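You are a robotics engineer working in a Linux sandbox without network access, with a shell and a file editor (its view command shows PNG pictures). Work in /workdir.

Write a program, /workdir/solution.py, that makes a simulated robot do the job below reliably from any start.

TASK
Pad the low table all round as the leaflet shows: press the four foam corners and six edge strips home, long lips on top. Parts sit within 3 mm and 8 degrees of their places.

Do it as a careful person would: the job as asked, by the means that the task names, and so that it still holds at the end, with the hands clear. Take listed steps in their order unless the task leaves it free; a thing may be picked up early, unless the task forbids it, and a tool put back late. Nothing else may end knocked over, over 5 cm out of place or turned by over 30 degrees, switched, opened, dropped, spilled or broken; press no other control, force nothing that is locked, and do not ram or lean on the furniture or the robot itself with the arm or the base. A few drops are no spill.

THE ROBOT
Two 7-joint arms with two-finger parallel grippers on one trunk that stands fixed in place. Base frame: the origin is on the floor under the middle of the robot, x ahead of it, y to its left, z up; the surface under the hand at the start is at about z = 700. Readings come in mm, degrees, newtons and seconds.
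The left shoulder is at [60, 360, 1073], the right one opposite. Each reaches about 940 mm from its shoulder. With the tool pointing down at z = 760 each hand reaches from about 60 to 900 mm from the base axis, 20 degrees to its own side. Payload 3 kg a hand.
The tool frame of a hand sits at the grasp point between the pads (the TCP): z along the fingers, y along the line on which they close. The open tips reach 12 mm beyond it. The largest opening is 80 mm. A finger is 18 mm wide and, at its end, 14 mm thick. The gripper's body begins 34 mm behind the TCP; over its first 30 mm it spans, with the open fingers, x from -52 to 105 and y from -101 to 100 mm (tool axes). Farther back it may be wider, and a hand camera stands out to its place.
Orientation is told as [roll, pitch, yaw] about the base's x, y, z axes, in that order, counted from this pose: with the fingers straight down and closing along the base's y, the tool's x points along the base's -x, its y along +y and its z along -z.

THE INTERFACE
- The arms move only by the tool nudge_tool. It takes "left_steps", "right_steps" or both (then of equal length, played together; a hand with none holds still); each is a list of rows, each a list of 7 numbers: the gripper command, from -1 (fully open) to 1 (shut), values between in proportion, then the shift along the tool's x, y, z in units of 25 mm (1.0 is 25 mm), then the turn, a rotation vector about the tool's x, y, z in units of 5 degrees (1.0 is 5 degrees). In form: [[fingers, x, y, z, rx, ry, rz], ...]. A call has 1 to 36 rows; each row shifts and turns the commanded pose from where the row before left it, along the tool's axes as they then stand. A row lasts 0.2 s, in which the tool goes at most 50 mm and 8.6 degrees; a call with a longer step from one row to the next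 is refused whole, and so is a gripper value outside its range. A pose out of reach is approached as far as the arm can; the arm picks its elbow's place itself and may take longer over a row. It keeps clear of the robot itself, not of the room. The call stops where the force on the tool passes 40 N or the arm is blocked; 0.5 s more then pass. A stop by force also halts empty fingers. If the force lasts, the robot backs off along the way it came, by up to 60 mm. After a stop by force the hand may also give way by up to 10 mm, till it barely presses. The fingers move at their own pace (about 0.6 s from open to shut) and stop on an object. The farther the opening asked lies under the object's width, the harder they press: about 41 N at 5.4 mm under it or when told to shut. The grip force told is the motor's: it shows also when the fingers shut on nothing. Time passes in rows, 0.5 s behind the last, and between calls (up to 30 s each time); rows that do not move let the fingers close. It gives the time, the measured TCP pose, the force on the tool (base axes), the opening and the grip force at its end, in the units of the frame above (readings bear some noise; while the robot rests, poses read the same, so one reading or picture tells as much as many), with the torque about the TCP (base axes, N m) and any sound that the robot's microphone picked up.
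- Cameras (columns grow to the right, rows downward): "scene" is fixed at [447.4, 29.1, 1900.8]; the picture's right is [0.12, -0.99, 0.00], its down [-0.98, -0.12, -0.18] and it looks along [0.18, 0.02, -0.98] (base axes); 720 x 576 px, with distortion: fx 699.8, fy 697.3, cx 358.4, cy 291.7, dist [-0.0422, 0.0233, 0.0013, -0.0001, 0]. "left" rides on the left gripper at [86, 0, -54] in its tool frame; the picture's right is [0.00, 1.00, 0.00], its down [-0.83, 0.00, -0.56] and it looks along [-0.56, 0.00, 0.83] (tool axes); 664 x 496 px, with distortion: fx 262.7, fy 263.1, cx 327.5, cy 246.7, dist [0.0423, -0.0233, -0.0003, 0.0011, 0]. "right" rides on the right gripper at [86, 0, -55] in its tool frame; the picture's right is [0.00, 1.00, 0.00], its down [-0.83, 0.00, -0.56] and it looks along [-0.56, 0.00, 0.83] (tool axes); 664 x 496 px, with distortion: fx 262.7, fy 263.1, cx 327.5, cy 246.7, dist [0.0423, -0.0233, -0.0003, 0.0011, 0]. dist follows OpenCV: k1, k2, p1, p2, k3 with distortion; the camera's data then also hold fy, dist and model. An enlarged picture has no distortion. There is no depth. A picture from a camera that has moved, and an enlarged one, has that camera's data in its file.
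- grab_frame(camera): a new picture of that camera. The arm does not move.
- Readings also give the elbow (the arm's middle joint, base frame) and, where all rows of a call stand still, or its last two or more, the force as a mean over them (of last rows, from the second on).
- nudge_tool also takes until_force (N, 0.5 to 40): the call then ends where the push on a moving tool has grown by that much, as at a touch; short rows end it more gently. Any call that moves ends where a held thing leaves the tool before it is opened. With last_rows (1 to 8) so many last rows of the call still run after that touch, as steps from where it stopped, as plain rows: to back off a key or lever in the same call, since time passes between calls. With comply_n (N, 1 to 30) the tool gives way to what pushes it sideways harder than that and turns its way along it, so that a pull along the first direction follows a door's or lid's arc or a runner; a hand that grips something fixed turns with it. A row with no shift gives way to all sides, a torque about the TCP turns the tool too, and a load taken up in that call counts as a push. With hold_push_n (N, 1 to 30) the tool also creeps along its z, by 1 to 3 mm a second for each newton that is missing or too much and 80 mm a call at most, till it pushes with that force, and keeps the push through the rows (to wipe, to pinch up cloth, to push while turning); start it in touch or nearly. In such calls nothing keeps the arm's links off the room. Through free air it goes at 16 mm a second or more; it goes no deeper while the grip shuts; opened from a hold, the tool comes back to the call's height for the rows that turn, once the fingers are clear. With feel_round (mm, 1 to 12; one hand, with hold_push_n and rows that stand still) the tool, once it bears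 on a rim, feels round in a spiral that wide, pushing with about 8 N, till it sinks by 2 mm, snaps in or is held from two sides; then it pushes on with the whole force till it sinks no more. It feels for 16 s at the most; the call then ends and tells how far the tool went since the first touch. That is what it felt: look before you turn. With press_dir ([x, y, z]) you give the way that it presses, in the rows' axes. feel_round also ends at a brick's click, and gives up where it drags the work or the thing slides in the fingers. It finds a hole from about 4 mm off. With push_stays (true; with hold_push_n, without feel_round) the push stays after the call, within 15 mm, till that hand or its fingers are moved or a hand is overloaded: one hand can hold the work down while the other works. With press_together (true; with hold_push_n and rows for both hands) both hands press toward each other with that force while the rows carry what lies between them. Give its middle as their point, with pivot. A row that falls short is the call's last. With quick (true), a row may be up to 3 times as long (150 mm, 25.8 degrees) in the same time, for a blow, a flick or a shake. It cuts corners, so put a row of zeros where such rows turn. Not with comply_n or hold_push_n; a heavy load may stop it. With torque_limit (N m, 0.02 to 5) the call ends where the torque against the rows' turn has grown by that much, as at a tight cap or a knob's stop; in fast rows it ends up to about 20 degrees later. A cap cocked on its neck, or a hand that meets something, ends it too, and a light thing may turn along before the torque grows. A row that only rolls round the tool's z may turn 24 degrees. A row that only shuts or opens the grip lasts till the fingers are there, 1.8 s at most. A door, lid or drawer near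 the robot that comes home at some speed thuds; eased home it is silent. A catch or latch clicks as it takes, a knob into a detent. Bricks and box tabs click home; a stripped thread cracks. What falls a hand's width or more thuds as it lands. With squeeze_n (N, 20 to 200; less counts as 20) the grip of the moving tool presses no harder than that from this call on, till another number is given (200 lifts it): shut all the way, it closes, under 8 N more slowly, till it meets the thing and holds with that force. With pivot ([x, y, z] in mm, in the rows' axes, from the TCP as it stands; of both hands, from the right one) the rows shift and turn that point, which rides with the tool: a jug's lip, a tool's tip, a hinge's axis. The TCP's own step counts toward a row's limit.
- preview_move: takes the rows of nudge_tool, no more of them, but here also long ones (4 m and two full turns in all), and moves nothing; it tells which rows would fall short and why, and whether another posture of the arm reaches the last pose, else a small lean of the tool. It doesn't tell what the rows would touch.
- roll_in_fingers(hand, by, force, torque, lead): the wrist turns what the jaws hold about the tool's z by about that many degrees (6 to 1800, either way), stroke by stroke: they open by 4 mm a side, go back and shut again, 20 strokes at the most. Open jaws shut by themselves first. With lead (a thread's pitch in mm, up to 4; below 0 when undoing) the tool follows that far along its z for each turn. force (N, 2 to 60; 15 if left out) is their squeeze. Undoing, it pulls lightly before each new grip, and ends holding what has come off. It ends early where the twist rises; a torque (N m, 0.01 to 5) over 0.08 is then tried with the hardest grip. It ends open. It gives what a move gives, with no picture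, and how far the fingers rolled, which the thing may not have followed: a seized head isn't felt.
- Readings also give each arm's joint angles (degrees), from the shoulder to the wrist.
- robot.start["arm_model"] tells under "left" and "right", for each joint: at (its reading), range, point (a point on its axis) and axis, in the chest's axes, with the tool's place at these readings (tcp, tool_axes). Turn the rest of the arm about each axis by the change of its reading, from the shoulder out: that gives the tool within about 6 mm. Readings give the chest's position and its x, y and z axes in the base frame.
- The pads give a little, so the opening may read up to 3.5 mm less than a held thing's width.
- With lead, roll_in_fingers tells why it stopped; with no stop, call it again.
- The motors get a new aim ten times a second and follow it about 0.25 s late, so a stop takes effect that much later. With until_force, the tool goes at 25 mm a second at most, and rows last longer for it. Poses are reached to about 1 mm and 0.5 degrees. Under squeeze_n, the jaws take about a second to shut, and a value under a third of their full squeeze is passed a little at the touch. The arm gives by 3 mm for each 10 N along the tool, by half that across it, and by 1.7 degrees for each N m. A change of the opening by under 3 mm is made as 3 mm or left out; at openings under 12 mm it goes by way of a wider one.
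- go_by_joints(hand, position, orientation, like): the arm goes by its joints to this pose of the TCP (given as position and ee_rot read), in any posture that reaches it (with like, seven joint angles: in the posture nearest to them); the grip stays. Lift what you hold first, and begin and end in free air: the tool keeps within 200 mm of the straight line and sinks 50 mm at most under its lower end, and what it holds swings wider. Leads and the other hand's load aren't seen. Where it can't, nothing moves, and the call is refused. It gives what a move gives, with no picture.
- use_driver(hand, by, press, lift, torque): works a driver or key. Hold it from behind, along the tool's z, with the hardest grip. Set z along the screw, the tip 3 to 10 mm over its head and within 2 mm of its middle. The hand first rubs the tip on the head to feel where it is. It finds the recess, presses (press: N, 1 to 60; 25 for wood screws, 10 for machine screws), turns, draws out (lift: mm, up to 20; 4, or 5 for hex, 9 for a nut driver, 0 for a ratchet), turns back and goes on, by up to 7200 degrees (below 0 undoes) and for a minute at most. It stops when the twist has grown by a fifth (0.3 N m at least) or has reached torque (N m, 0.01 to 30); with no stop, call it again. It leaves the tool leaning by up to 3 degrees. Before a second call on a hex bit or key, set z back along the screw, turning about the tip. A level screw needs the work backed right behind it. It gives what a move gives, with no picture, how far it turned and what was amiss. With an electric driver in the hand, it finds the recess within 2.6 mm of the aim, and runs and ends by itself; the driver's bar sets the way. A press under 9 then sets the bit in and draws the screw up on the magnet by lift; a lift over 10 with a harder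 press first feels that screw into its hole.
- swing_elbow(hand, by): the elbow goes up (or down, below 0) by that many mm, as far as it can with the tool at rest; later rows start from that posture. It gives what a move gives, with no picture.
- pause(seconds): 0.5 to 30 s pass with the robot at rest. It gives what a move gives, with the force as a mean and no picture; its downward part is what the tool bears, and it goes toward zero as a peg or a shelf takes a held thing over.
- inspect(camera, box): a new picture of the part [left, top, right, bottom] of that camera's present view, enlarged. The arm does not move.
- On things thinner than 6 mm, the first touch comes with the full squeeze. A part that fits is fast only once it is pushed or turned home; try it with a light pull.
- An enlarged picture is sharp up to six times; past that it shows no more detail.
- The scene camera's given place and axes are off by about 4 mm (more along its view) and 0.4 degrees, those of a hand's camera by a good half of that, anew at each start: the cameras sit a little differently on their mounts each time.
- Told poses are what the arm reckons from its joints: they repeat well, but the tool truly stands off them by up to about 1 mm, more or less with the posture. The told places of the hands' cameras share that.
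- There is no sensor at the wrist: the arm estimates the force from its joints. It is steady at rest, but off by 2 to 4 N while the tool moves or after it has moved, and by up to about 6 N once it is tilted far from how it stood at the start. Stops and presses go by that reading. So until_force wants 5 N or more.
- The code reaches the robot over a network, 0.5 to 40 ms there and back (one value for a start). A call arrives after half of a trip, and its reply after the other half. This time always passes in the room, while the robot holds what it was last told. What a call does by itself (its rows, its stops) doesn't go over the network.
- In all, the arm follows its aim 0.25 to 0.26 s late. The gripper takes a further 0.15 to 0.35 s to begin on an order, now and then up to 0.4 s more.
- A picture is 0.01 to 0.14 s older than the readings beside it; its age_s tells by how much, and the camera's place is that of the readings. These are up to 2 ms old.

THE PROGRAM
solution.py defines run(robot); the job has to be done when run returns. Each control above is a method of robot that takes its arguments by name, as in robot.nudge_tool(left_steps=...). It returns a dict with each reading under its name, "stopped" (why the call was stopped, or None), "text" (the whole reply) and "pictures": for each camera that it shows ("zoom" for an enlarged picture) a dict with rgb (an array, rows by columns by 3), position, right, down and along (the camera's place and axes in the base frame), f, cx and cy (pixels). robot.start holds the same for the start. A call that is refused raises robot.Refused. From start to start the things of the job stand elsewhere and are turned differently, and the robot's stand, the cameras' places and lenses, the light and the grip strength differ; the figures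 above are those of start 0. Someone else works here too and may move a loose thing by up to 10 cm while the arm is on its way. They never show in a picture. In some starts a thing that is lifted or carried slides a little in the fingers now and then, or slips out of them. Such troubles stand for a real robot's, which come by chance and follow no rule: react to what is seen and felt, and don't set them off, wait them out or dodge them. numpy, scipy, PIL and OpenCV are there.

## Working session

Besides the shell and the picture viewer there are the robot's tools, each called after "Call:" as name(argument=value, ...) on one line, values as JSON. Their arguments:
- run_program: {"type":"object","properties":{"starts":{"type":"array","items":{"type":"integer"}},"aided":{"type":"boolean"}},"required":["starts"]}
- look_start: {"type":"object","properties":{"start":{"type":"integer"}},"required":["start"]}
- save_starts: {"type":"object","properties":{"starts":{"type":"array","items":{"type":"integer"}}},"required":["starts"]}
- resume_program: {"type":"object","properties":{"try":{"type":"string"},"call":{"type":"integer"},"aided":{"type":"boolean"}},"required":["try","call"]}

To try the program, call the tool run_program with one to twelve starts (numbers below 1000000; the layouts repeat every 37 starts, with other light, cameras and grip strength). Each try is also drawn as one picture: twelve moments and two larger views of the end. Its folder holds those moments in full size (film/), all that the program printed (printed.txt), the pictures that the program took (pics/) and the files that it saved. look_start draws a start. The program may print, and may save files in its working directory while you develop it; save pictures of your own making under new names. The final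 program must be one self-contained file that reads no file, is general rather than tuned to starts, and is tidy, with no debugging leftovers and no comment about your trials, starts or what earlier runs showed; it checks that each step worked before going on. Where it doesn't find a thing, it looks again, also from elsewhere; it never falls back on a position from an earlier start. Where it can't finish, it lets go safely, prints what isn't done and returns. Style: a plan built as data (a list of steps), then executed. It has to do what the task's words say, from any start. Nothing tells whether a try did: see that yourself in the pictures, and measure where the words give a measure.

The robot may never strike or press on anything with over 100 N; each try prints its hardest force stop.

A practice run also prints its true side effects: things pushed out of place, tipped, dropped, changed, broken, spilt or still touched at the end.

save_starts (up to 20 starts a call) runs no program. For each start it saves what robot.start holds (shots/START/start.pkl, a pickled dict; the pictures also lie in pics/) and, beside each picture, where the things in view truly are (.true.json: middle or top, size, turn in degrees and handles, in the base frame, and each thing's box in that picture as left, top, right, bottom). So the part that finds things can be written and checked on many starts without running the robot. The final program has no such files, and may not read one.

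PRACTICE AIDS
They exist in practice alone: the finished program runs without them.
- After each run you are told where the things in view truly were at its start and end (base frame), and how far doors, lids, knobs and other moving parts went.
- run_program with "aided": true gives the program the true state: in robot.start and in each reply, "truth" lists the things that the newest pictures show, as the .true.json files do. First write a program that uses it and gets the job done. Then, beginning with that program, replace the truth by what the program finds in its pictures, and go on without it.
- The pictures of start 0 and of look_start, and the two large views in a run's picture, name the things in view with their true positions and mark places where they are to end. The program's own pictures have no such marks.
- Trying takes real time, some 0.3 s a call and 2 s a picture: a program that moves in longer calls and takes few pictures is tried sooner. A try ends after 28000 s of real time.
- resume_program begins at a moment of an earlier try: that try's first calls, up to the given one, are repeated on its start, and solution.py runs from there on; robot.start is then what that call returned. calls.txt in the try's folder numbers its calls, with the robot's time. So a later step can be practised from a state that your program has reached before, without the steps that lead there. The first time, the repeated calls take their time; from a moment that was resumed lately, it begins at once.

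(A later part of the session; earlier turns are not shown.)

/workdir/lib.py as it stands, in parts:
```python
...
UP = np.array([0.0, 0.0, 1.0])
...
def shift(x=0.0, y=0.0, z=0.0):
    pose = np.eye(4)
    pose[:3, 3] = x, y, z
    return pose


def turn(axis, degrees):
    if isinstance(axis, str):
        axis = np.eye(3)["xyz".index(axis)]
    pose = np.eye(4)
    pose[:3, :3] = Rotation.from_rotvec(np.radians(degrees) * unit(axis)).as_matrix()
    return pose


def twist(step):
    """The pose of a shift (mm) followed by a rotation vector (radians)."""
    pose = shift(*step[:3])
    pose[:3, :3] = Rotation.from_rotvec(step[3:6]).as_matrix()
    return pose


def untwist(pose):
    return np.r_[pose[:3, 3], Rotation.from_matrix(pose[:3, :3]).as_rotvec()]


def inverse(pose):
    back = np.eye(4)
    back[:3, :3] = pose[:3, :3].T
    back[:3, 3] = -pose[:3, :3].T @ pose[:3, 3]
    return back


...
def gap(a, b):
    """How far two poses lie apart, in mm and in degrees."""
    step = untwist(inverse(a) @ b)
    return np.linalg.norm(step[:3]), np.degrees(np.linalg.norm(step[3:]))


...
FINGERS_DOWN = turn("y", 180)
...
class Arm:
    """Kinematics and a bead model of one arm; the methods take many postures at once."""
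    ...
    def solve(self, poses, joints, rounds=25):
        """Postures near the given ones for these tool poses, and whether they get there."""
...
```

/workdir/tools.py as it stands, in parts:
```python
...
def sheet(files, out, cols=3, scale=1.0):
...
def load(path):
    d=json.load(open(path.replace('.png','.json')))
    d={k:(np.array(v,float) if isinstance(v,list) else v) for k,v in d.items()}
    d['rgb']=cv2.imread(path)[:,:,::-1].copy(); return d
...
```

```bash
cd /workdir; cat src/a_geometry.py src/b_arms.py; cat tools.py
```

```text
"""Pads a low table with four foam corners and six foam edge strips.

Lengths are in mm, angles in degrees, forces in N; poses are 4 x 4 matrices.
A guard's frame has its origin in the middle of its bounding box, x towards
the mouth of its slot and z towards its long lip.  The table's frame lies in
the middle of its top, x along the long sides and z up.
"""
import itertools
from dataclasses import dataclass, field

import cv2
import numpy as np
from scipy.spatial.transform import Rotation

UP = np.array([0.0, 0.0, 1.0])


# ---------------------------------------------------------------- poses

def shift(x=0.0, y=0.0, z=0.0):
    pose = np.eye(4)
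    pose[:3, 3] = x, y, z
    return pose


def turn(axis, degrees):
    if isinstance(axis, str):
        axis = np.eye(3)["xyz".index(axis)]
    pose = np.eye(4)
    pose[:3, :3] = Rotation.from_rotvec(np.radians(degrees) * unit(axis)).as_matrix()
    return pose


def twist(step):
    """The pose of a shift (mm) followed by a rotation vector (radians)."""
    pose = shift(*step[:3])
    pose[:3, :3] = Rotation.from_rotvec(step[3:6]).as_matrix()
    return pose


def untwist(pose):
    return np.r_[pose[:3, 3], Rotation.from_matrix(pose[:3, :3]).as_rotvec()]


def inverse(pose):
    back = np.eye(4)
    back[:3, :3] = pose[:3, :3].T
    back[:3, 3] = -pose[:3, :3].T @ pose[:3, 3]
    return back


def apply(pose, points):
    return np.asarray(points, float) @ pose[:3, :3].T + pose[:3, 3]


def unit(vector):
    vector = np.asarray(vector, float)
    return vector / np.maximum(np.linalg.norm(vector, axis=-1, keepdims=True), 1e-9)


def gap(a, b):
    """How far two poses lie apart, in mm and in degrees."""
    step = untwist(inverse(a) @ b)
    return np.linalg.norm(step[:3]), np.degrees(np.linalg.norm(step[3:]))


def heading(vector):
    return np.degrees(np.arctan2(vector[1], vector[0]))


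def wrap(degrees):
    return (degrees + 180.0) % 360.0 - 180.0


FINGERS_DOWN = turn("y", 180)


# ---------------------------------------------------------------- the arms and what they may hit

FINGERTIP = 12.0


def box_points(low, high, spacing):
    """Points spread over the faces of a box."""
    axes = [np.linspace(a, b, int(np.ceil((b - a) / spacing)) + 1) for a, b in zip(low, high)]
    grid = np.array(list(itertools.product(*axes)))
    return grid[(np.isclose(grid, low) | np.isclose(grid, high)).any(axis=1)]


def beads(start, end, radius):
    """Spheres (x, y, z, radius) along a line."""
    count = int(np.ceil(np.linalg.norm(np.subtract(end, start)) / (0.7 * radius))) + 1
    return np.c_[np.linspace(start, end, count), np.full(count, radius)]


def hand_shell():
    """Points on the gripper's body and on its camera, in the tool frame."""
    return np.vstack([box_points((-14, -102, -60), (14, 102, -34), 15),
                      box_points((-31, -102, -100), (31, 102, -60), 21),
                      box_points((-52, -16, -100), (-31, 16, -50), 17),
                      box_points((68, -16, -76), (105, 16, -34), 15),
                      box_points((31, -10, -115), (70, 10, -65), 20)])


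def finger_shell(opening):
    """Points on both fingers, in the tool frame."""
    half = opening / 2
    finger = np.vstack([box_points((-9, half, -6), (9, half + 14, FINGERTIP), 9),
                        box_points((-10, half + 8, -34), (10, half + 26, -20), 10)])
    return np.vstack([finger, finger * (1, -1, 1)])


HAND_SHELL = hand_shell()
HAND_BEADS = np.vstack([beads((0, -76, -67), (0, 76, -67), 40), beads((-30, 0, -75), (-30, 0, -76), 30),
                        beads((86, 0, -54), (45, 0, -100), 27), beads((0, -18, -12), (0, 18, -12), 28),
                        beads((0, 0, -125), (0, 0, -255), 52)])


class Arm:
    """Kinematics and a bead model of one arm; the methods take many postures at once."""

    def __init__(self, start, name):
        model = start["arm_model"][name]
        chest = shift(*start["chest position"])
        chest[:3, :3] = np.array(start["chest axes"]).T
        self.side = 1 if name == "left" else -1
        self.zero = np.radians(model["at"])
        self.low, self.high = np.radians(model["range"]).T
        self.points = apply(chest, model["point"])
        self.axes = unit(np.array(model["axis"]) @ chest[:3, :3].T)
        self.tool = shift(*model["tcp"])
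        self.tool[:3, :3] = Rotation.from_matrix(np.array(model["tool_axes"]).T).as_matrix()
        self.tool = chest @ self.tool
        self.links, self.beads = self.make_beads()

    def make_beads(self):
        shoulder, _, upper, elbow, wrist, _, _ = self.points
        forearm = unit(self.axes[4] * np.sign(self.axes[4] @ (wrist - elbow)))
        inward = -self.side * self.axes[5]
        flange = apply(self.tool, (0, 0, -207))
        grip = turn("z", 45 * self.side)
        handle = beads(apply(grip, (40, 0, -125)), apply(grip, (75, 0, -125)), 30)
        hand = np.vstack([HAND_BEADS, handle])
        groups = [(2, beads(shoulder, upper, 68)),
                  (3, beads(elbow - 50 * self.axes[3], elbow + 50 * self.axes[3], 66)),
                  (4, beads(wrist - 340 * forearm, wrist - 210 * forearm, 62)),
                  (4, beads(wrist - 190 * forearm + 45 * inward, wrist - 60 * forearm + 88 * inward, 40)),
                  (4, beads(wrist + 75 * inward, wrist + 10 * inward, 56)),
                  (5, beads(wrist, flange, 56)),
                  (6, np.c_[apply(self.tool, hand[:, :3]), hand[:, 3]])]
        return np.concatenate([[link] * len(group) for link, group in groups]), np.vstack([g for _, g in groups])

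    def frames(self, joints):
        """How each link has moved from the model's posture."""
        turned = np.atleast_2d(joints) - self.zero
        steps = np.zeros(turned.shape + (4, 4))
        rotations = Rotation.from_rotvec((turned[..., None] * self.axes).reshape(-1, 3)).as_matrix()
        steps[..., :3, :3] = rotations.reshape(turned.shape + (3, 3))
        steps[..., :3, 3] = self.points - np.einsum("njab,jb->nja", steps[..., :3, :3], self.points)
        steps[..., 3, 3] = 1
        for joint in range(1, 7):
            steps[:, joint] = steps[:, joint - 1] @ steps[:, joint]
        return steps

    def spheres(self, joints):
        frames = self.frames(joints)[:, self.links]
        return np.einsum("nbij,bj->nbi", frames[..., :3, :3], self.beads[:, :3]) + frames[..., :3, 3]

    def solve(self, poses, joints, rounds=25):
        """Postures near the given ones for these tool poses, and whether they get there."""
        poses = np.asarray(poses).reshape(-1, 4, 4)
        joints = np.array(np.broadcast_to(joints, (len(poses), 7)))
        for _ in range(rounds):
            frames = self.frames(joints)
            tools = frames[:, 6] @ self.tool
            spin = Rotation.from_matrix(poses[:, :3, :3] @ tools[:, :3, :3].transpose(0, 2, 1)).as_rotvec()
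            error = np.c_[(poses[:, :3, 3] - tools[:, :3, 3]) / 300, spin]
            axes = np.einsum("njab,jb->nja", frames[..., :3, :3], self.axes)
            points = np.einsum("njab,jb->nja", frames[..., :3, :3], self.points) + frames[..., :3, 3]
            columns = np.concatenate([np.cross(axes, tools[:, None, :3, 3] - points) / 300, axes], axis=2)
            jacobian = columns.transpose(0, 2, 1)
            back = columns @ np.linalg.inv(jacobian @ columns + 1e-3 * np.eye(6))
            pull = 0.2 * self.comfort(joints)
            step = pull + np.einsum("nij,nj->ni", back, error - np.einsum("nij,nj->ni", jacobian, pull))
            step /= np.maximum(1, np.abs(step).max(axis=1, keepdims=True) / 0.4)
            joints = np.clip(joints + step, self.low, self.high)
        return joints, np.linalg.norm(error, axis=1) < 0.008

    def comfort(self, joints):
        """The way in which the arm would like its joints to go: elbow up, away from the stops."""
        margin = np.radians(15)
        pull = np.maximum(self.low + margin - joints, 0) - np.maximum(joints - self.high + margin, 0)
        pull[:, 2] -= joints[:, 2]
        return 2 * pull

    def slack(self, joints):
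        """The least room that any joint has left, in degrees."""
        return np.degrees(np.minimum(joints - self.low, self.high - joints).min(axis=-1))
import cv2, numpy as np
def sheet(files, out, cols=3, scale=1.0):
    ims=[cv2.imread(f) if isinstance(f,str) else f for f in files]
    ims=[cv2.resize(i,None,fx=scale,fy=scale,interpolation=cv2.INTER_AREA if scale<1 else cv2.INTER_CUBIC) for i in ims]
    h=max(i.shape[0] for i in ims); w=max(i.shape[1] for i in ims)
    rows=(len(ims)+cols-1)//cols
    S=np.zeros((rows*h,cols*w,3),np.uint8)
    for k,i in enumerate(ims):
        S[(k//cols)*h:(k//cols)*h+i.shape[0],(k%cols)*w:(k%cols)*w+i.shape[1]]=i
    cv2.imwrite(out,S)
import json
def load(path):
    d=json.load(open(path.replace('.png','.json')))
    d={k:(np.array(v,float) if isinstance(v,list) else v) for k,v in d.items()}
    d['rgb']=cv2.imread(path)[:,:,::-1].copy(); return d
def rays(pic,uv):
    uv=np.atleast_2d(np.array(uv,float))
    K=np.array([[pic['f'],0,pic['cx']],[0,pic.get('fy',pic['f']),pic['cy']],[0,0,1.]])
    xy=cv2.undistortPoints(uv.reshape(-1,1,2),K,np.array(pic.get('dist',np.zeros(5)),float)).reshape(-1,2)
    return xy[:,:1]*pic['right']+xy[:,1:]*pic['down']+pic['along']
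def onplane(pic,uv,p0,n):
    r=rays(pic,uv); t=((np.array(p0)-pic['position'])@n)/(r@n); return pic['position']+r*t[:,None]
```

View /workdir/start0/pics/000_scene.png

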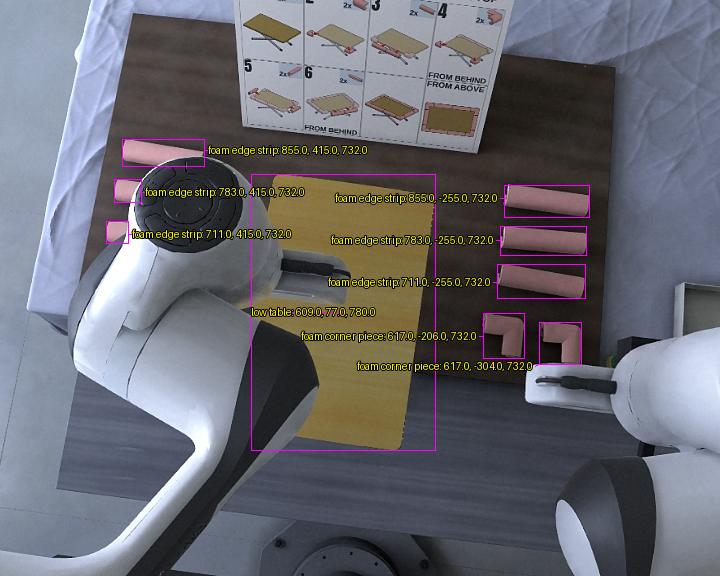

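```bash
cd /workdir; cat > t2.py <<'EOF'
import json,pickle,numpy as np
from lib import *
for s in range(37):
    T=json.load(open(f'shots/{s}/pics/000_scene.true.json'))
    if s==0: print(type(T), (T if isinstance(T,list) else list(T.items()))[:1])
    things=T if isinstance(T,list) else T['things']
    tb=[t for t in things if 'table' in t['name']]
    st=[t for t in things if 'strip' in t['name']]
    if not tb: print(s,'no table'); continue
    tb=tb[0]; c=np.array(tb['centre']); yaw=tb['yaw']
    out=[]
    for sx,sy,n in [(69.7,116.5,(0,1)),(-69.7,116.5,(0,1)),(69.7,-116.5,(0,-1)),(-69.7,-116.5,(0,-1)),(187,0,(1,0)),(-187,0,(-1,0))]:
        R=turn('z',yaw)[:3,:3]; p=c+R@[sx,sy,75]; o=R@[*n,0]; a=np.cross(o,UP)
        b=[]
        for lams in ([0],[-30,-15,0,15,30]):
          best=1e9
          for sh in ((60,360,1073),(60,-360,1073)):
            for lam in lams:
                t=np.radians(15); l=np.radians(lam)
                w=p+207*(np.cos(l)*(np.sin(t)*o+np.cos(t)*UP)+np.sin(l)*a)
                best=min(best,np.linalg.norm(w-sh))
          b.append(best)
        out.append(b)
    out=np.array(out); k=np.argsort(-out[:,0])[:2]
    far=max(t['centre'][0] for t in st)
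    print(s,tb['centre'],yaw,tb['tilt'],tb['size'],'worst',np.round(out[k]).astype(int).tolist(),'farstrip',far)
EOF
python3 t2.py
```

```text
<class 'dict'> [('time_s', 0.0)]
0 [609.0, 77.0, 780.0] -1.0 3 [384.0, 243.0, 146.0] worst [[840, 807], [671, 583]] farstrip 855.0
1 [583.0, 67.0, 782.0] 8.0 3 [384.0, 243.0, 146.0] worst [[804, 758], [672, 576]] farstrip 805.0
2 [678.0, 41.0, 788.0] 91.0 0 [384.0, 243.0, 146.0] worst [[857, 818], [825, 792]] farstrip 805.0
3 [652.0, 85.0, 780.0] -175.0 3 [384.0, 243.0, 146.0] worst [[870, 831], [733, 639]] farstrip 905.0
4 [546.0, 28.0, 780.0] 170.0 3 [384.0, 243.0, 146.0] worst [[802, 741], [611, 511]] farstrip 805.0
5 [660.0, 80.0, 788.0] -90.0 0 [384.0, 243.0, 146.0] worst [[846, 802], [798, 771]] farstrip 805.0
6 [560.0, -14.0, 780.0] 4.0 3 [384.0, 243.0, 146.0] worst [[822, 770], [609, 513]] farstrip 805.0
7 [609.0, -53.0, 780.0] -18.0 3 [384.0, 243.0, 146.0] worst [[812, 753], [722, 621]] farstrip 855.0
8 [607.0, -32.0, 787.0] 94.0 0 [384.0, 243.0, 146.0] worst [[777, 729], [771, 742]] farstrip 855.0
9 [617.0, 47.0, 788.0] -173.0 0 [384.0, 243.0, 146.0] worst [[845, 798], [692, 596]] farstrip 805.0
10 [650.0, 153.0, 780.0] -8.0 3 [384.0, 243.0, 146.0] worst [[863, 848], [718, 643]] farstrip 905.0
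11 [557.0, 68.0, 780.0] -173.0 3 [384.0, 243.0, 146.0] worst [[781, 735], [645, 552]] farstrip 805.0
12 [605.0, 126.0, 787.0] -9.0 5 [384.0, 243.0, 146.0] worst [[828, 810], [663, 589]] farstrip 805.0
13 [577.0, 43.0, 780.0] 171.0 3 [384.0, 243.0, 146.0] worst [[834, 779], [633, 533]] farstrip 805.0
14 [710.0, -20.0, 788.0] -90.0 0 [384.0, 243.0, 146.0] worst [[877, 840], [864, 831]] farstrip 855.0
15 [637.0, -66.0, 780.0] -180.0 3 [384.0, 243.0, 146.0] worst [[869, 834], [696, 605]] farstrip 855.0
16 [560.0, 87.0, 780.0] -16.0 3 [384.0, 243.0, 146.0] worst [[806, 753], [627, 525]] farstrip 805.0
17 [637.0, 66.0, 780.0] -171.0 3 [384.0, 243.0, 146.0] worst [[854, 808], [724, 627]] farstrip 905.0
18 [594.0, 46.0, 787.0] 14.0 6 [384.0, 243.0, 146.0] worst [[809, 753], [693, 593]] farstrip 805.0
19 [556.0, 26.0, 780.0] 160.0 3 [384.0, 243.0, 146.0] worst [[784, 713], [651, 549]] farstrip 805.0
20 [688.0, 24.0, 788.0] 98.0 0 [384.0, 243.0, 146.0] worst [[874, 834], [824, 779]] farstrip 905.0
21 [606.0, 1.0, 780.0] 179.0 3 [384.0, 243.0, 146.0] worst [[864, 819], [647, 553]] farstrip 855.0
22 [547.0, 56.0, 780.0] 18.0 3 [384.0, 243.0, 146.0] worst [[752, 691], [666, 566]] farstrip 805.0
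23 [660.0, 30.0, 788.0] -90.0 0 [384.0, 243.0, 146.0] worst [[834, 794], [813, 780]] farstrip 805.0
24 [652.0, 20.0, 788.0] -168.0 0 [384.0, 243.0, 146.0] worst [[877, 822], [732, 631]] farstrip 855.0
25 [661.0, 76.0, 788.0] 150.0 0 [384.0, 243.0, 146.0] worst [[869, 787], [766, 666]] farstrip 855.0
26 [532.0, 159.0, 780.0] -179.0 3 [384.0, 243.0, 146.0] worst [[739, 711], [648, 568]] farstrip 805.0
27 [626.0, 193.0, 780.0] -5.0 3 [384.0, 243.0, 146.0] worst [[827, 813], [709, 614]] farstrip 855.0
28 [570.0, 72.0, 781.0] 85.0 6 [384.0, 243.0, 146.0] worst [[758, 703], [724, 701]] farstrip 855.0
29 [608.0, 128.0, 788.0] -92.0 0 [384.0, 243.0, 146.0] worst [[779, 742], [740, 721]] farstrip 805.0
30 [669.0, 262.0, 788.0] -179.0 0 [384.0, 243.0, 146.0] worst [[855, 841], [732, 635]] farstrip 855.0
31 [655.0, 149.0, 788.0] -168.0 0 [384.0, 243.0, 146.0] worst [[846, 805], [785, 688]] farstrip 855.0
32 [692.0, 174.0, 788.0] -11.0 0 [384.0, 243.0, 146.0] worst [[899, 891], [756, 663]] farstrip 855.0
33 [629.0, -70.0, 788.0] 174.0 0 [384.0, 243.0, 146.0] worst [[851, 808], [709, 614]] farstrip 805.0
34 [668.0, 37.0, 788.0] -3.0 0 [384.0, 243.0, 146.0] worst [[912, 878], [705, 614]] farstrip 805.0
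35 [710.0, 80.0, 788.0] -90.0 0 [384.0, 243.0, 146.0] worst [[892, 850], [847, 821]] farstrip 855.0
36 [710.0, 80.0, 788.0] -90.0 0 [384.0, 243.0, 146.0] worst [[892, 850], [847, 821]] farstrip 855.0
```

```bash
cd /workdir; cat > t3.py <<'EOF'
import pickle,numpy as np
from lib import *
np.set_printoptions(precision=1,suppress=True)
st=pickle.load(open('shots/0/start.pkl','rb'))
m=st['arm_model']['left']
for k in m: print(k,np.array(m[k]))
a=Arm(st,'left')
P=a.points
print([np.linalg.norm(P[i+1]-P[i]) for i in range(6)], np.linalg.norm(a.tool[:3,3]-P[6]))
q=np.radians(st['left_joint angles'])
for yaw in (0,-90,90,-180):
  for pitch in (0,):
    xs=np.arange(700,1000,2.)
    poses=[shift(x,360,865)@turn('z',yaw)@FINGERS_DOWN for x in xs]
    J,ok=a.solve(poses,q,rounds=80)
    print(yaw,xs[ok].max(),np.degrees(J[ok][-1]))
EOF
python3 t3.py
```

```text
at [ 16.8  -2.    5.3 104.8   0.2  77.1  22. ]
range [[-164.  164.]
 [ -99.   99.]
 [-164.  164.]
 [   6.  174.]
 [-164.  164.]
 [ -33.  179.]
 [-209.  119.]]
point [[ 60.  360.    0. ]
 [ 60.  360.    0. ]
 [ 49.7 363.1 315.8]
 [126.1 332.1 318.6]
 [490.1 184.6 313.7]
 [490.1 184.6 313.7]
 [571.7 151.6 206.8]]
axis [[ 0.   0.  -1. ]
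 [ 0.3  1.   0. ]
 [ 0.  -0.  -1. ]
 [ 0.4  0.9  0. ]
 [-0.9  0.4  0.2]
 [ 0.4  0.9 -0. ]
 [-0.   0.   1. ]]
slides [False False False False False False False]
tcp [571.7 151.5 106.8]
tool_axes [[-1. -0. -0.]
 [-0.  1. -0.]
 [ 0. -0. -1.]]
[np.float64(0.0), np.float64(315.98313246853536), np.float64(82.4972743302371), np.float64(392.7801753781497), np.float64(0.0), np.float64(138.47443919331255)] 100.0000499999895
0 870.0 [-0.  76.7  0.  24.5 -0.  78.6  0. ]
-90 870.0 [ -0.   76.7   0.   24.5  -0.   78.6 -90. ]
90 870.0 [-0.  74.4  0.  28.8 -0.  76.7 90. ]
-180 870.0 [  -0.    74.4    0.    28.8   -0.    76.7 -180. ]
```

```bash
cd /workdir; python3 -c "
import json
T=json.load(open('shots/36/pics/000_scene.true.json'))
for k,v in T.items():
    if k=='things':
        for t in v: print(t)
    else: print(k,v)
"; ls runs/005_start36 runs/005_start36/pics | head -40; ls pics
```

```text
time_s 0.0
{'name': 'low table', 'centre': [710.0, 80.0, 788.0], 'size': [384.0, 243.0, 146.0], 'yaw': -90.0, 'tilt': 0, 'foot_top_z': [715.0, 861.0], 'box': [185, 161, 449, 330]}
{'name': 'foam corner piece', 'centre': [618.0, 355.0, 732.0], 'size': [93.0, 34.0, 66.0], 'yaw': 41.0, 'tilt': 90, 'foot_top_z': [715.0, 749.0], 'box': [134, 293, 176, 317]}
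{'name': 'foam corner piece', 'centre': [617.0, -206.0, 732.0], 'size': [93.0, 34.0, 66.0], 'yaw': 44.0, 'tilt': 90, 'foot_top_z': [715.0, 749.0], 'box': [465, 307, 506, 349]}
{'name': 'foam corner piece', 'centre': [617.0, -304.0, 732.0], 'size': [93.0, 34.0, 66.0], 'yaw': 47.0, 'tilt': 90, 'foot_top_z': [715.0, 749.0], 'box': [522, 311, 565, 351]}
{'name': 'foam corner piece', 'centre': [616.0, 449.0, 732.0], 'size': [93.0, 34.0, 66.0], 'yaw': 50.0, 'tilt': 90, 'foot_top_z': [715.0, 749.0]}
{'name': 'foam edge strip', 'centre': [711.0, 415.0, 732.0], 'size': [139.0, 34.0, 34.0], 'yaw': -88.0, 'tilt': 90, 'foot_top_z': [715.0, 749.0], 'box': [144, 242, 169, 247]}
{'name': 'foam edge strip', 'centre': [711.0, -255.0, 732.0], 'size': [139.0, 34.0, 34.0], 'yaw': -93.0, 'tilt': 90, 'foot_top_z': [715.0, 749.0], 'box': [477, 255, 562, 285]}
{'name': 'foam edge strip', 'centre': [783.0, 415.0, 732.0], 'size': [139.0, 34.0, 34.0], 'yaw': -91.0, 'tilt': 90, 'foot_top_z': [715.0, 749.0], 'box': [102, 199, 177, 225]}
{'name': 'foam edge strip', 'centre': [783.0, -255.0, 732.0], 'size': [139.0, 34.0, 34.0], 'yaw': -88.0, 'tilt': 90, 'foot_top_z': [715.0, 749.0], 'box': [478, 218, 562, 242]}
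{'name': 'foam edge strip', 'centre': [855.0, 415.0, 732.0], 'size': [139.0, 34.0, 34.0], 'yaw': -93.0, 'tilt': 90, 'foot_top_z': [715.0, 749.0], 'box': [96, 159, 181, 188]}
{'name': 'foam edge strip', 'centre': [855.0, -255.0, 732.0], 'size': [139.0, 34.0, 34.0], 'yaw': -91.0, 'tilt': 90, 'foot_top_z': [715.0, 749.0], 'box': [478, 177, 562, 204]}
{'name': 'sponge', 'centre': [572.0, -435.0, 716.0], 'corners': [[605.0, -478.0, 703.0], [599.0, -388.0, 703.0], [539.0, -392.0, 703.0], [545.0, -482.0, 717.0]], 'top_z': 732.0, 'box': [591, 339, 610, 378]}
runs/005_start36:
film
film.png
pics
printed.txt
solution.py

runs/005_start36/pics:
000_left.json
000_left.png
000_right.json
000_right.png
000_scene.json
000_scene.png
a.png
b.png
s1.png
s2.png
s3.png
```

```bash
cd /workdir; cat > src/c_body.py <<'EOF'


# ---------------------------------------------------------------- moving

class Trouble(Exception):
    """A step has not gone as planned."""


def between(a, b, share):
    """The pose that lies this share of the straight way from a to b."""
    pose = a @ twist(share * untwist(inverse(a) @ b))
    return pose


def divide(poses, step, degrees):
    """The way through the poses, after the first one, cut into short pieces."""
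    way = []
    for a, b in zip(poses, poses[1:]):
        length, angle = gap(a, b)
        count = int(max(1, np.ceil(length / step), np.ceil(angle / degrees)))
        way += [between(a, b, (k + 1) / count) for k in range(count)]
    return way


def raised(pose, by):
    return shift(z=by) @ pose


class Body:
    """The robot's controls and its newest readings."""

    def __init__(self, robot):
        self.robot = robot
        self.reading = robot.start
        self.sounds = []
        self.hands = [Hand(self, "left"), Hand(self, "right")]

    def call(self, control, **arguments):
        try:
            self.reading = getattr(self.robot, control)(**arguments)
        except self.robot.Refused as refusal:
            raise Trouble(f"{control} was refused: {refusal}") from refusal
        self.sounds += [line for line in self.reading["text"].splitlines() if line.startswith("heard")]
        return self.reading

    def play(self, ways, **options):
        """Takes the hands along equally long ways; tells whether they got to the end."""
        rows = {f"{hand.name}_steps": hand.rows(way) for hand, way in ways.items()}
        for first in range(0, max(map(len, rows.values())), 36):
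            piece = {name: steps[first:first + 36] for name, steps in rows.items()}
            if self.call("nudge_tool", **piece, **options)["stopped"]:
                return False
        return True

    def wait(self, seconds):
        self.call("pause", seconds=seconds)

    def other(self, hand):
        return self.hands[hand is self.hands[0]]


class Hand:
    def __init__(self, body, name):
        self.body, self.name = body, name
        self.arm = Arm(body.reading, name)
        self.asked = float(np.clip(self.opening, 0, 80))

    def read(self, what):
        return np.array(self.body.reading[f"{self.name}_{what}"], float)

    @property
    def pose(self):
        pose = shift(*self.read("position"))
        pose[:3, :3] = Rotation.from_euler("xyz", self.read("ee_rot"), degrees=True).as_matrix()
        return pose @ FINGERS_DOWN

    @property
    def joints(self):
        return np.radians(self.read("joint angles"))

    @property
    def force(self):
        return self.read("ft_force")

    @property
    def opening(self):
        return float(self.read("opening"))

    def rows(self, way):
        steps = [untwist(inverse(a) @ b) for a, b in zip([self.pose] + way, way)]
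        return [[1 - self.asked / 40, *map(float, s[:3] / 25), *map(float, np.degrees(s[3:]) / 5)] for s in steps]

    def go(self, *poses, step=30, degrees=8, **options):
        return self.body.play({self: divide([self.pose, *poses], step, degrees)}, **options)

    def settle(self, pose, within=0.4, **options):
        """Takes out the last millimetre that the arm's joints leave."""
        for _ in range(4):
            length, angle = gap(self.pose, pose)
            if length < within and angle < 0.4:
                break
            self.go(between(self.pose, pose, 0.8), **options)

    def stay(self, rows=1, **options):
        return self.body.play({self: [self.pose] * rows}, **options)

    def open_to(self, width, **options):
        self.asked = float(np.clip(width, 0, 80))
        self.stay(**options)
EOF
cat > mk.sh <<'EOF'
#!/bin/bash
# usage: mk.sh [extra files]  -> lib.py from src, solution.py = lib + extras
cd /workdir; cat src/*.py > lib.py; cat lib.py "$@" > solution.py; python3 -c "import ast;ast.parse(open('solution.py').read())"
EOF
chmod +x mk.sh
cat > dev.py <<'EOF'


# ---- dev helpers
import pickle
np.set_printoptions(precision=1, suppress=True, linewidth=200)
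LOG = None
def log(*a):
    global LOG
    LOG = LOG or open('log.txt', 'w')
    print(*[np.round(x, 2) if isinstance(x, (float, np.floating)) else x for x in a], file=LOG, flush=True)
def near(truth, name, p):
    c = [t for t in truth if name in t['name']]
    return min(c, key=lambda t: np.linalg.norm(np.array(t['centre'][:len(p)]) - p)) if c else None
def brief(t): return None if t is None else (t['centre'], t.get('yaw'), t.get('tilt'))
def true_part(t):
    a = t['yaw'] + 90 if 'corner' in t['name'] else (t['yaw'] + 180) % 180 - 90
    return shift(*t['centre']) @ turn('z', a)
def true_table(t): return shift(*t['centre']) @ turn('z', t['yaw']) @ shift(z=67.2)
def xgrasp(kind, tau, flip, w, h, leg=1):
    G = turn('y', -tau) @ turn('z', -90 * flip) @ FINGERS_DOWN
    c = turn('y', -tau)[:3, 0]; z = G[:3, 2]
    mid = np.array([0, 0, 5.]); k = (h - (mid[2] + w / 2 * c[2])) / z[2]
    G = shift(*(mid + (k - 12) * z)) @ G
    if kind == 'strip': return G
    return shift(-37.7) @ turn('z', 45 * leg) @ shift(33, -20 * leg) @ G
SHOTS = []
def shot(b, hand, tag, **more):
    pic = b.call('grab_frame', camera=hand.name if hasattr(hand, 'name') else hand)['pictures']
    r = b.reading
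    SHOTS.append(dict(tag=tag, cam=list(pic)[0], reading={k: v for k, v in r.items() if k != 'pictures'}, **more))
    pickle.dump(SHOTS, open('shots.pkl', 'wb'))
    return list(pic.values())[0]
def stop(b): return (b.reading['stopped'] or '')[:60], b.sounds[-2:]
EOF
cat > body.py <<'EOF'
def run(robot):
    b = Body(robot); L, Rt = b.hands
    tb = near(robot.start['truth'], 'table', [600, 0]); T = true_table(tb); log(brief(tb))
    def state(tag):
        log(tag, stop(b), brief(near(b.reading['truth'], 'table', [600, 0])), 'F', L.force, Rt.force, 'z', L.pose[2, 3], Rt.pose[2, 3], 'd', np.linalg.norm(L.pose[:3, 3] - Rt.pose[:3, 3]))
    # carry test
    alongy = abs(T[1, 0]) > 0.7
    C = shift(*T[:3, 3]) @ turn('z', (tb['yaw'] + 45) % 90 - 45); half = 192 if alongy else 121.5
    lean = 25
    def hold(side, out, up=0):
        # tool x (camera) points outward; the fingers' inner faces touch the lower edge
        return C @ turn('z', 90 * side) @ shift(half + out, 0, -5.8 + up) @ turn('y', lean) @ turn('z', 180) @ FINGERS_DOWN @ shift(9, 0, 2)
    for h in b.hands:
        s = h.arm.side
        h.go(shift(h.pose[0, 3], s * 380, 1150) @ h.pose @ shift() @ inverse(shift(*h.pose[:3, 3]) @ np.eye(4)) if False else shift(0, s * 380 - h.pose[1, 3], 0) @ h.pose)
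    for h in b.hands:
        s = h.arm.side
        h.asked = 70
        h.go(hold(s, 20, 150), hold(s, 20, 40)); h.go(hold(s, 20), step=8, until_force=10); h.settle(hold(s, 20)); state('at')
        log(np.degrees(h.joints), np.degrees(h.arm.solve(h.pose, np.radians(robot.start[h.name + '_joint angles']), 60)[0][0]))
    shot(b, 'scene', 'carry'); shot(b, L, 'carry')
    def both(f, n, **kw):
        return b.play({h: [between(h.pose, f(h), (k + 1) / n) for k in range(n)] for h in b.hands}, **kw)
    both(lambda h: hold(h.arm.side, 0), 6); state('touch')
    both(lambda h: shift(*(-2.5 * h.arm.side * C[:3, 1])) @ h.pose, 2); state('press')
    both(lambda h: raised(h.pose, 28), 6); state('lift')
    shot(b, 'scene', 'carry')
    both(lambda h: shift(-120) @ h.pose, 12); state('moved')
    both(lambda h: raised(h.pose, -28), 8); state('down')
    both(lambda h: raised(h.pose, -8), 4); state('down2')
    both(lambda h: shift(*(20 * h.arm.side * C[:3, 1])) @ h.pose, 12); state('free')
    shot(b, 'scene', 'carry')
    both(lambda h: raised(h.pose, 150), 6); state('up')
EOF
./mk.sh dev.py body.py
```

```text
(no output)
```

Call:
run_program(starts=[36,34], aided=true)

```text
start 36: the program crashed; ended at 18 s after 13 calls; force stops 0; side effects: none; picture: runs/012_start36/film.png
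truly, at the start (base frame, mm): low table middle [710.0, 80.0, 788.0], turned -90.0 degrees; foam corner piece middle [618.0, 355.0, 732.0], turned 41.0 degrees; foam corner piece middle [617.0, -206.0, 732.0], turned 44.0 degrees; foam corner piece middle [617.0, -304.0, 732.0], turned 47.0 degrees; foam corner piece middle [616.0, 449.0, 732.0], turned 50.0 degrees; foam edge strip middle [711.0, 415.0, 732.0], turned -88.0 degrees; foam edge strip middle [711.0, -255.0, 732.0], turned -93.0 degrees; foam edge strip middle [783.0, 415.0, 732.0], turned -91.0 degrees; foam edge strip middle [783.0, -255.0, 732.0], turned -88.0 degrees; foam edge strip middle [855.0, 415.0, 732.0], turned -93.0 degrees; foam edge strip middle [855.0, -255.0, 732.0], turned -91.0 degrees; sponge middle [572.0, -435.0, 716.0]
truly, at the end (base frame, mm): low table middle [710.0, 80.0, 788.0], turned -90.0 degrees; foam corner piece middle [618.0, 355.0, 732.0], turned 41.0 degrees; foam corner piece middle [617.0, -206.0, 732.0], turned 44.0 degrees; foam corner piece middle [617.0, -304.0, 732.0], turned 47.0 degrees; foam corner piece middle [616.0, 449.0, 732.0], turned 50.0 degrees; foam edge strip middle [711.0, 415.0, 732.0], turned -88.0 degrees; foam edge strip middle [711.0, -255.0, 732.0], turned -93.0 degrees; foam edge strip middle [783.0, 415.0, 732.0], turned -91.0 degrees; foam edge strip middle [783.0, -255.0, 732.0], turned -88.0 degrees; foam edge strip middle [855.0, 415.0, 732.0], turned -93.0 degrees; foam edge strip middle [855.0, -255.0, 732.0], turned -91.0 degrees; dark work board middle [835.0, 80.0, 707.0], turned -90.0 degrees; sponge middle [572.0, -435.0, 716.0]; guard leaflet middle [1029.0, 80.0, 848.0], turned -90.0 degrees; spare corner guard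 middle [609.0, -539.0, 719.0], turned -134.0 degrees
truly, parts that move: spray bottle trigger turns from 0 (shut) to 20 (open) degrees: -0 at the start, -0 to -0 on the way, -0 at the end
Traceback (most recent call last):
  File "solution.py", line 364, in run
    both(lambda h: hold(h.arm.side, 0), 6); state('touch')
    ~~~~^^^^^^^^^^^^^^^^^^^^^^^^^^^^^^^^^^
  File "solution.py", line 363, in both
    return b.play({h: [between(h.pose, f(h), (k + 1) / n) for k in range(n)] for h in b.hands}, **kw)
                               ^^^^^^
  File "solution.py", line 271, in pose
    pose = shift(*self.read("position"))
                  ~~~~~~~~~^^^^^^^^^^^^
  File "solution.py", line 267, in read
    return np.array(self.body.reading[f"{self.name}_{what}"], float)
                    ~~~~~~~~~~~~~~~~~^^^^^^^^^^^^^^^^^^^^^^^
KeyError: 'left_position'

start 34: the program crashed; ended at 18 s after 12 calls; force stops 0; side effects: none; picture: runs/012_start34/film.png
truly, at the start (base frame, mm): low table middle [668.0, 37.0, 788.0], turned -3.0 degrees; foam corner piece middle [568.0, 355.0, 732.0], turned 41.0 degrees; foam corner piece middle [567.0, -206.0, 732.0], turned 44.0 degrees; foam corner piece middle [567.0, -304.0, 732.0], turned 47.0 degrees; foam corner piece middle [566.0, 449.0, 732.0], turned 50.0 degrees; foam edge strip middle [661.0, 415.0, 732.0], turned -88.0 degrees; foam edge strip middle [661.0, -255.0, 732.0], turned -93.0 degrees; foam edge strip middle [733.0, 415.0, 732.0], turned -91.0 degrees; foam edge strip middle [733.0, -255.0, 732.0], turned -88.0 degrees; foam edge strip middle [805.0, 415.0, 732.0], turned -93.0 degrees; foam edge strip middle [805.0, -255.0, 732.0], turned -91.0 degrees
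truly, at the end (base frame, mm): low table middle [668.0, 37.0, 788.0], turned -3.0 degrees; foam corner piece middle [568.0, 355.0, 732.0], turned 41.0 degrees; foam corner piece middle [567.0, -206.0, 732.0], turned 44.0 degrees; foam corner piece middle [567.0, -304.0, 732.0], turned 47.0 degrees; foam corner piece middle [566.0, 449.0, 732.0], turned 50.0 degrees; foam edge strip middle [661.0, 415.0, 732.0], turned -88.0 degrees; foam edge strip middle [661.0, -255.0, 732.0], turned -93.0 degrees; foam edge strip middle [733.0, 415.0, 732.0], turned -91.0 degrees; foam edge strip middle [733.0, -255.0, 732.0], turned -88.0 degrees; foam edge strip middle [805.0, 415.0, 732.0], turned -93.0 degrees; foam edge strip middle [805.0, -255.0, 732.0], turned -91.0 degrees; dark work board middle [785.0, 80.0, 707.0], turned -90.0 degrees; guard leaflet middle [979.0, 80.0, 848.0], turned -90.0 degrees; sponge middle [522.0, -435.0, 716.0]
Traceback (most recent call last):
  File "solution.py", line 364, in run
    both(lambda h: hold(h.arm.side, 0), 6); state('touch')
    ~~~~^^^^^^^^^^^^^^^^^^^^^^^^^^^^^^^^^^
  File "solution.py", line 363, in both
    return b.play({h: [between(h.pose, f(h), (k + 1) / n) for k in range(n)] for h in b.hands}, **kw)
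                               ^^^^^^
  File "solution.py", line 271, in pose
    pose = shift(*self.read("position"))
                  ~~~~~~~~~^^^^^^^^^^^^
  File "solution.py", line 267, in read
    return np.array(self.body.reading[f"{self.name}_{what}"], float)
                    ~~~~~~~~~~~~~~~~~^^^^^^^^^^^^^^^^^^^^^^^
KeyError: 'left_position'
```

```bash
cd /workdir; python3 - <<'EOF'
s=open('src/c_body.py').read()
s=s.replace("""            self.reading = getattr(self.robot, control)(**arguments)
""","""            self.reading = {**self.reading, **getattr(self.robot, control)(**arguments)}
""")
s=s.replace("""    pose = a @ twist(share * untwist(inverse(a) @ b))
    return pose
""","""    return a @ twist(share * untwist(inverse(a) @ b))
""")
open('src/c_body.py','w').write(s)
EOF
./mk.sh dev.py body.py
cat > last.sh <<'EOF'
#!/bin/bash
# prints the logs of the last run_program call
N=$(ls -d /workdir/runs/* | tail -1 | sed 's/.*\///;s/_.*//')
for d in /workdir/runs/${N}_*; do echo "== $(basename $d)"; cut -c1-${W:-260} $d/log.txt | tail -${1:-60}; done
EOF
chmod +x last.sh
```

```text
(no output)
```

Call:
run_program(starts=[36,34], aided=true)

```text
start 36: the program ran to its end; ended at 36 s after 26 calls; force stops 0; side effects: none; picture: runs/013_start36/film.png
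truly, at the start (base frame, mm): low table middle [710.0, 80.0, 788.0], turned -90.0 degrees; foam corner piece middle [618.0, 355.0, 732.0], turned 41.0 degrees; foam corner piece middle [617.0, -206.0, 732.0], turned 44.0 degrees; foam corner piece middle [617.0, -304.0, 732.0], turned 47.0 degrees; foam corner piece middle [616.0, 449.0, 732.0], turned 50.0 degrees; foam edge strip middle [711.0, 415.0, 732.0], turned -88.0 degrees; foam edge strip middle [711.0, -255.0, 732.0], turned -93.0 degrees; foam edge strip middle [783.0, 415.0, 732.0], turned -91.0 degrees; foam edge strip middle [783.0, -255.0, 732.0], turned -88.0 degrees; foam edge strip middle [855.0, 415.0, 732.0], turned -93.0 degrees; foam edge strip middle [855.0, -255.0, 732.0], turned -91.0 degrees; sponge middle [572.0, -435.0, 716.0]
truly, at the end (base frame, mm): low table middle [590.0, 78.0, 781.0], turned -91.0 degrees; foam corner piece middle [618.0, 355.0, 732.0], turned 41.0 degrees; foam corner piece middle [617.0, -206.0, 732.0], turned 44.0 degrees; foam corner piece middle [617.0, -304.0, 732.0], turned 47.0 degrees; foam edge strip middle [711.0, 415.0, 732.0], turned -88.0 degrees; foam edge strip middle [711.0, -255.0, 732.0], turned -93.0 degrees; foam edge strip middle [783.0, 415.0, 732.0], turned -91.0 degrees; foam edge strip middle [783.0, -255.0, 732.0], turned -88.0 degrees; foam edge strip middle [855.0, 415.0, 732.0], turned -93.0 degrees; foam edge strip middle [855.0, -255.0, 732.0], turned -91.0 degrees; sponge middle [572.0, -435.0, 716.0]; dark work board middle [835.0, 80.0, 707.0], turned -90.0 degrees
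truly, parts that move: spray bottle trigger turns from 0 (shut) to 20 (open) degrees: -0 at the start, -0 to -0 on the way, -0 at the end

start 34: the program ran to its end; ended at 37 s after 26 calls; force stops 0; side effects: none; picture: runs/013_start34/film.png
truly, at the start (base frame, mm): low table middle [668.0, 37.0, 788.0], turned -3.0 degrees; foam corner piece middle [568.0, 355.0, 732.0], turned 41.0 degrees; foam corner piece middle [567.0, -206.0, 732.0], turned 44.0 degrees; foam corner piece middle [567.0, -304.0, 732.0], turned 47.0 degrees; foam corner piece middle [566.0, 449.0, 732.0], turned 50.0 degrees; foam edge strip middle [661.0, 415.0, 732.0], turned -88.0 degrees; foam edge strip middle [661.0, -255.0, 732.0], turned -93.0 degrees; foam edge strip middle [733.0, 415.0, 732.0], turned -91.0 degrees; foam edge strip middle [733.0, -255.0, 732.0], turned -88.0 degrees; foam edge strip middle [805.0, 415.0, 732.0], turned -93.0 degrees; foam edge strip middle [805.0, -255.0, 732.0], turned -91.0 degrees
truly, at the end (base frame, mm): low table middle [550.0, 37.0, 780.0], turned -3.0 degrees; foam corner piece middle [567.0, -206.0, 732.0], turned 44.0 degrees; foam corner piece middle [567.0, -304.0, 732.0], turned 47.0 degrees; foam corner piece middle [566.0, 449.0, 732.0], turned 50.0 degrees; foam edge strip middle [661.0, 415.0, 732.0], turned -88.0 degrees; foam edge strip middle [661.0, -255.0, 732.0], turned -93.0 degrees; foam edge strip middle [733.0, 415.0, 732.0], turned -91.0 degrees; foam edge strip middle [733.0, -255.0, 732.0], turned -88.0 degrees; foam edge strip middle [805.0, 415.0, 732.0], turned -93.0 degrees; foam edge strip middle [805.0, -255.0, 732.0], turned -91.0 degrees; dark work board middle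 [785.0, 80.0, 707.0], turned -90.0 degrees; sponge middle [522.0, -435.0, 716.0]
```

```bash
cd /workdir; ./last.sh; python3 -c "
from tools import *
import glob
f=sorted(glob.glob('runs/013_start36/pics/*.png'))[3:]+sorted(glob.glob('runs/013_start34/pics/*.png'))[3:]
sheet(f,'pics/a.png',4,0.55)"
```

```text
== 013_start34
([668.0, 37.0, 788.0], -3.0, 0)
at ('', []) ([668.0, 37.0, 788.0], -3.0, 0) F [-0.3  1.9  0. ] [ 0.9  0.3 -2.9] z 844.5 1166.2 d 682.66
[   4.8   33.5    7.5  108.1   33.1   39.9 -108. ] [  11.7   33.3    0.   107.7   38.6   41.9 -111.1]
at ('', []) ([668.0, 37.0, 788.0], -3.0, 0) F [ 0.1  2.2 -1.9] [ 0.8 -1.3 -1.9] z 844.2 843.9 d 297.91
[ 14.2  33.3   5.8 109.5  38.   33.8 -99.3] [  19.6   33.2    0.   108.9   42.5   35.6 -101.8]
touch ('', []) ([668.0, 37.0, 788.0], -3.0, 0) F [-0.5  8.8 -2. ] [ -0.4 -12.4  -4.2] z 843.4 842.6 d 265.36
press ('', []) ([668.0, 37.0, 788.0], -3.0, 0) F [-0.7 13.7 -3.4] [ -0.8 -14.5  -4.7] z 843.1 842.5 d 265.06
lift ('', []) ([668.0, 38.0, 813.0], -3.0, 0) F [-0.5 12.8 -7.8] [  1.2 -12.9  -9.5] z 868.3 868.1 d 264.85
moved ('', []) ([548.0, 38.0, 813.0], -3.0, 0) F [ 1.  16.3 -7. ] [  0.9 -16.3  -8.5] z 869.7 867.6 d 264.98
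down ('', []) ([548.0, 38.0, 787.0], -3.0, 1) F [-0.1 15.4 -5.9] [  0.4 -15.3  -4. ] z 842.3 840.6 d 264.89
down2 ('', []) ([551.0, 37.0, 781.0], -3.0, 3) F [ 1.  16.1 -4.4] [  1.9 -17.7  -5. ] z 834.6 833.5 d 263.49
free ('', []) ([550.0, 37.0, 780.0], -3.0, 3) F [-0.4 -0.5  0.7] [ 1.9 -1.  -3. ] z 835.7 834.9 d 292.57
up ('', []) ([550.0, 37.0, 780.0], -3.0, 3) F [0.2 1.4 1.3] [ 0.7 -1.5 -2.8] z 985.5 984.7 d 293.56
== 013_start36
([710.0, 80.0, 788.0], -90.0, 0)
at ('', []) ([710.0, 80.0, 788.0], -90.0, 0) F [ 2.  -0.7 -0.6] [-0.1 -0.3 -0.7] z 843.1 1122.4 d 744.32
[  -4.4   36.3    5.8  102.7   31.2   45.2 -112.8] [   0.7   36.2    0.   102.3   35.5   46.7 -115.2]
at ('', []) ([710.0, 80.0, 788.0], -90.0, 0) F [ 1.4 -1.1  0. ] [ 0.6 -1.7  0.5] z 843.3 843.3 d 438.5
[  2.3  39.9  14.5  99.5  24.9  38.1 -96.2] [  15.1   39.1    0.    98.4   37.7   41.9 -103.3]
touch ('', []) ([710.0, 80.0, 788.0], -90.0, 0) F [ 2.3  6.7 -2.9] [-0.9 -7.6  0.1] z 843.6 843.5 d 405.3
press ('', []) ([710.0, 79.0, 788.0], -90.0, 0) F [ 2.1 10.4 -3. ] [ -2.1 -12.   -0.6] z 843.5 843.4 d 405.1
lift ('', []) ([710.0, 79.0, 812.0], -90.0, 0) F [ 1.9 10.4 -5.1] [ -0.2 -12.4  -5.9] z 868.6 867.4 d 404.91
moved ('', []) ([590.0, 79.0, 813.0], -90.0, 0) F [ 2.2 11.8 -5.4] [  1.1 -14.3  -5.2] z 869.6 868.3 d 405.21
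down ('', []) ([590.0, 79.0, 787.0], -90.0, 0) F [ 1.4 12.5 -4.3] [ -0.6 -12.8  -0.9] z 842.8 842.4 d 404.7
down2 ('', []) ([592.0, 79.0, 783.0], -90.0, 3) F [ 0.3 11.8 -2. ] [-0.4 -9.9  3.5] z 835.5 835.3 d 403.1
free ('', []) ([590.0, 78.0, 781.0], -91.0, 6) F [ 1.  -1.3  0.3] [ 1.3 -0.5  1.1] z 836.1 835.2 d 434.0
up ('', []) ([590.0, 78.0, 781.0], -91.0, 6) F [ 1.9  0.  -0.9] [ 0.   0.  -0.1] z 985.6 985.1 d 433.9
```

View /workdir/pics/a.png

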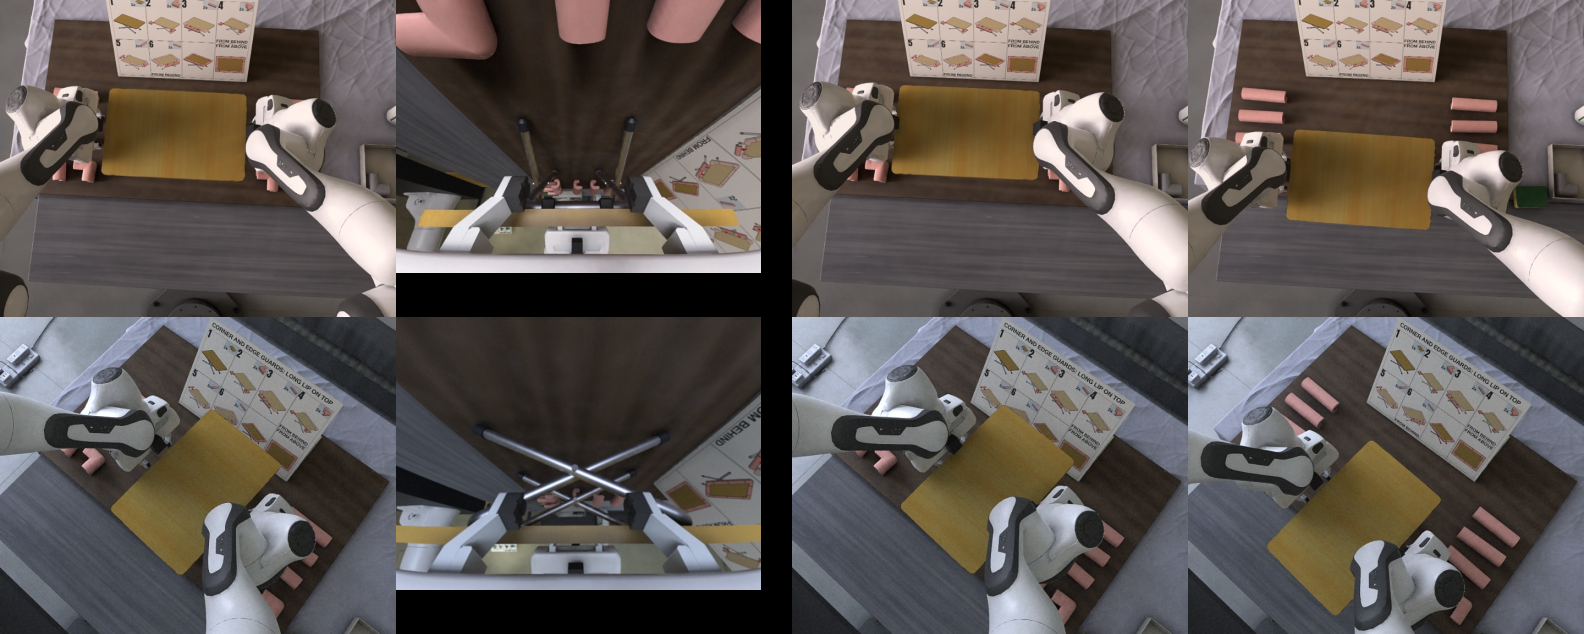

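```bash
cd /workdir; ls runs/003_start0/pics/*.png runs/004_start0/pics/*.png | tr '\n' ' '; python3 -c "
from tools import *
import glob
f=sorted(glob.glob('runs/004_start0/pics/*zoom*.png'))+sorted(glob.glob('runs/003_start0/pics/*zoom*.png'))
print(len(f)); sheet(f[:15],'pics/a.png',5,0.4)"
```

```text
runs/003_start0/pics/000_left.png runs/003_start0/pics/000_right.png runs/003_start0/pics/000_scene.png runs/003_start0/pics/003_scene.png runs/003_start0/pics/004_zoom.png runs/003_start0/pics/006_left.png runs/003_start0/pics/007_zoom.png runs/003_start0/pics/008_zoom.png runs/003_start0/pics/009_zoom.png runs/003_start0/pics/010_zoom.png runs/003_start0/pics/014_right.png runs/003_start0/pics/015_zoom.png runs/003_start0/pics/018_right.png runs/003_start0/pics/020_right.png runs/004_start0/pics/000_left.png runs/004_start0/pics/000_right.png runs/004_start0/pics/000_scene.png runs/004_start0/pics/004_right.png runs/004_start0/pics/005_zoom.png runs/004_start0/pics/007_right.png runs/004_start0/pics/010_right.png runs/004_start0/pics/012_right.png runs/004_start0/pics/015_left.png runs/004_start0/pics/016_zoom.png runs/004_start0/pics/021_left.png runs/004_start0/pics/022_zoom.png runs/004_start0/pics/023_zoom.png 10
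```

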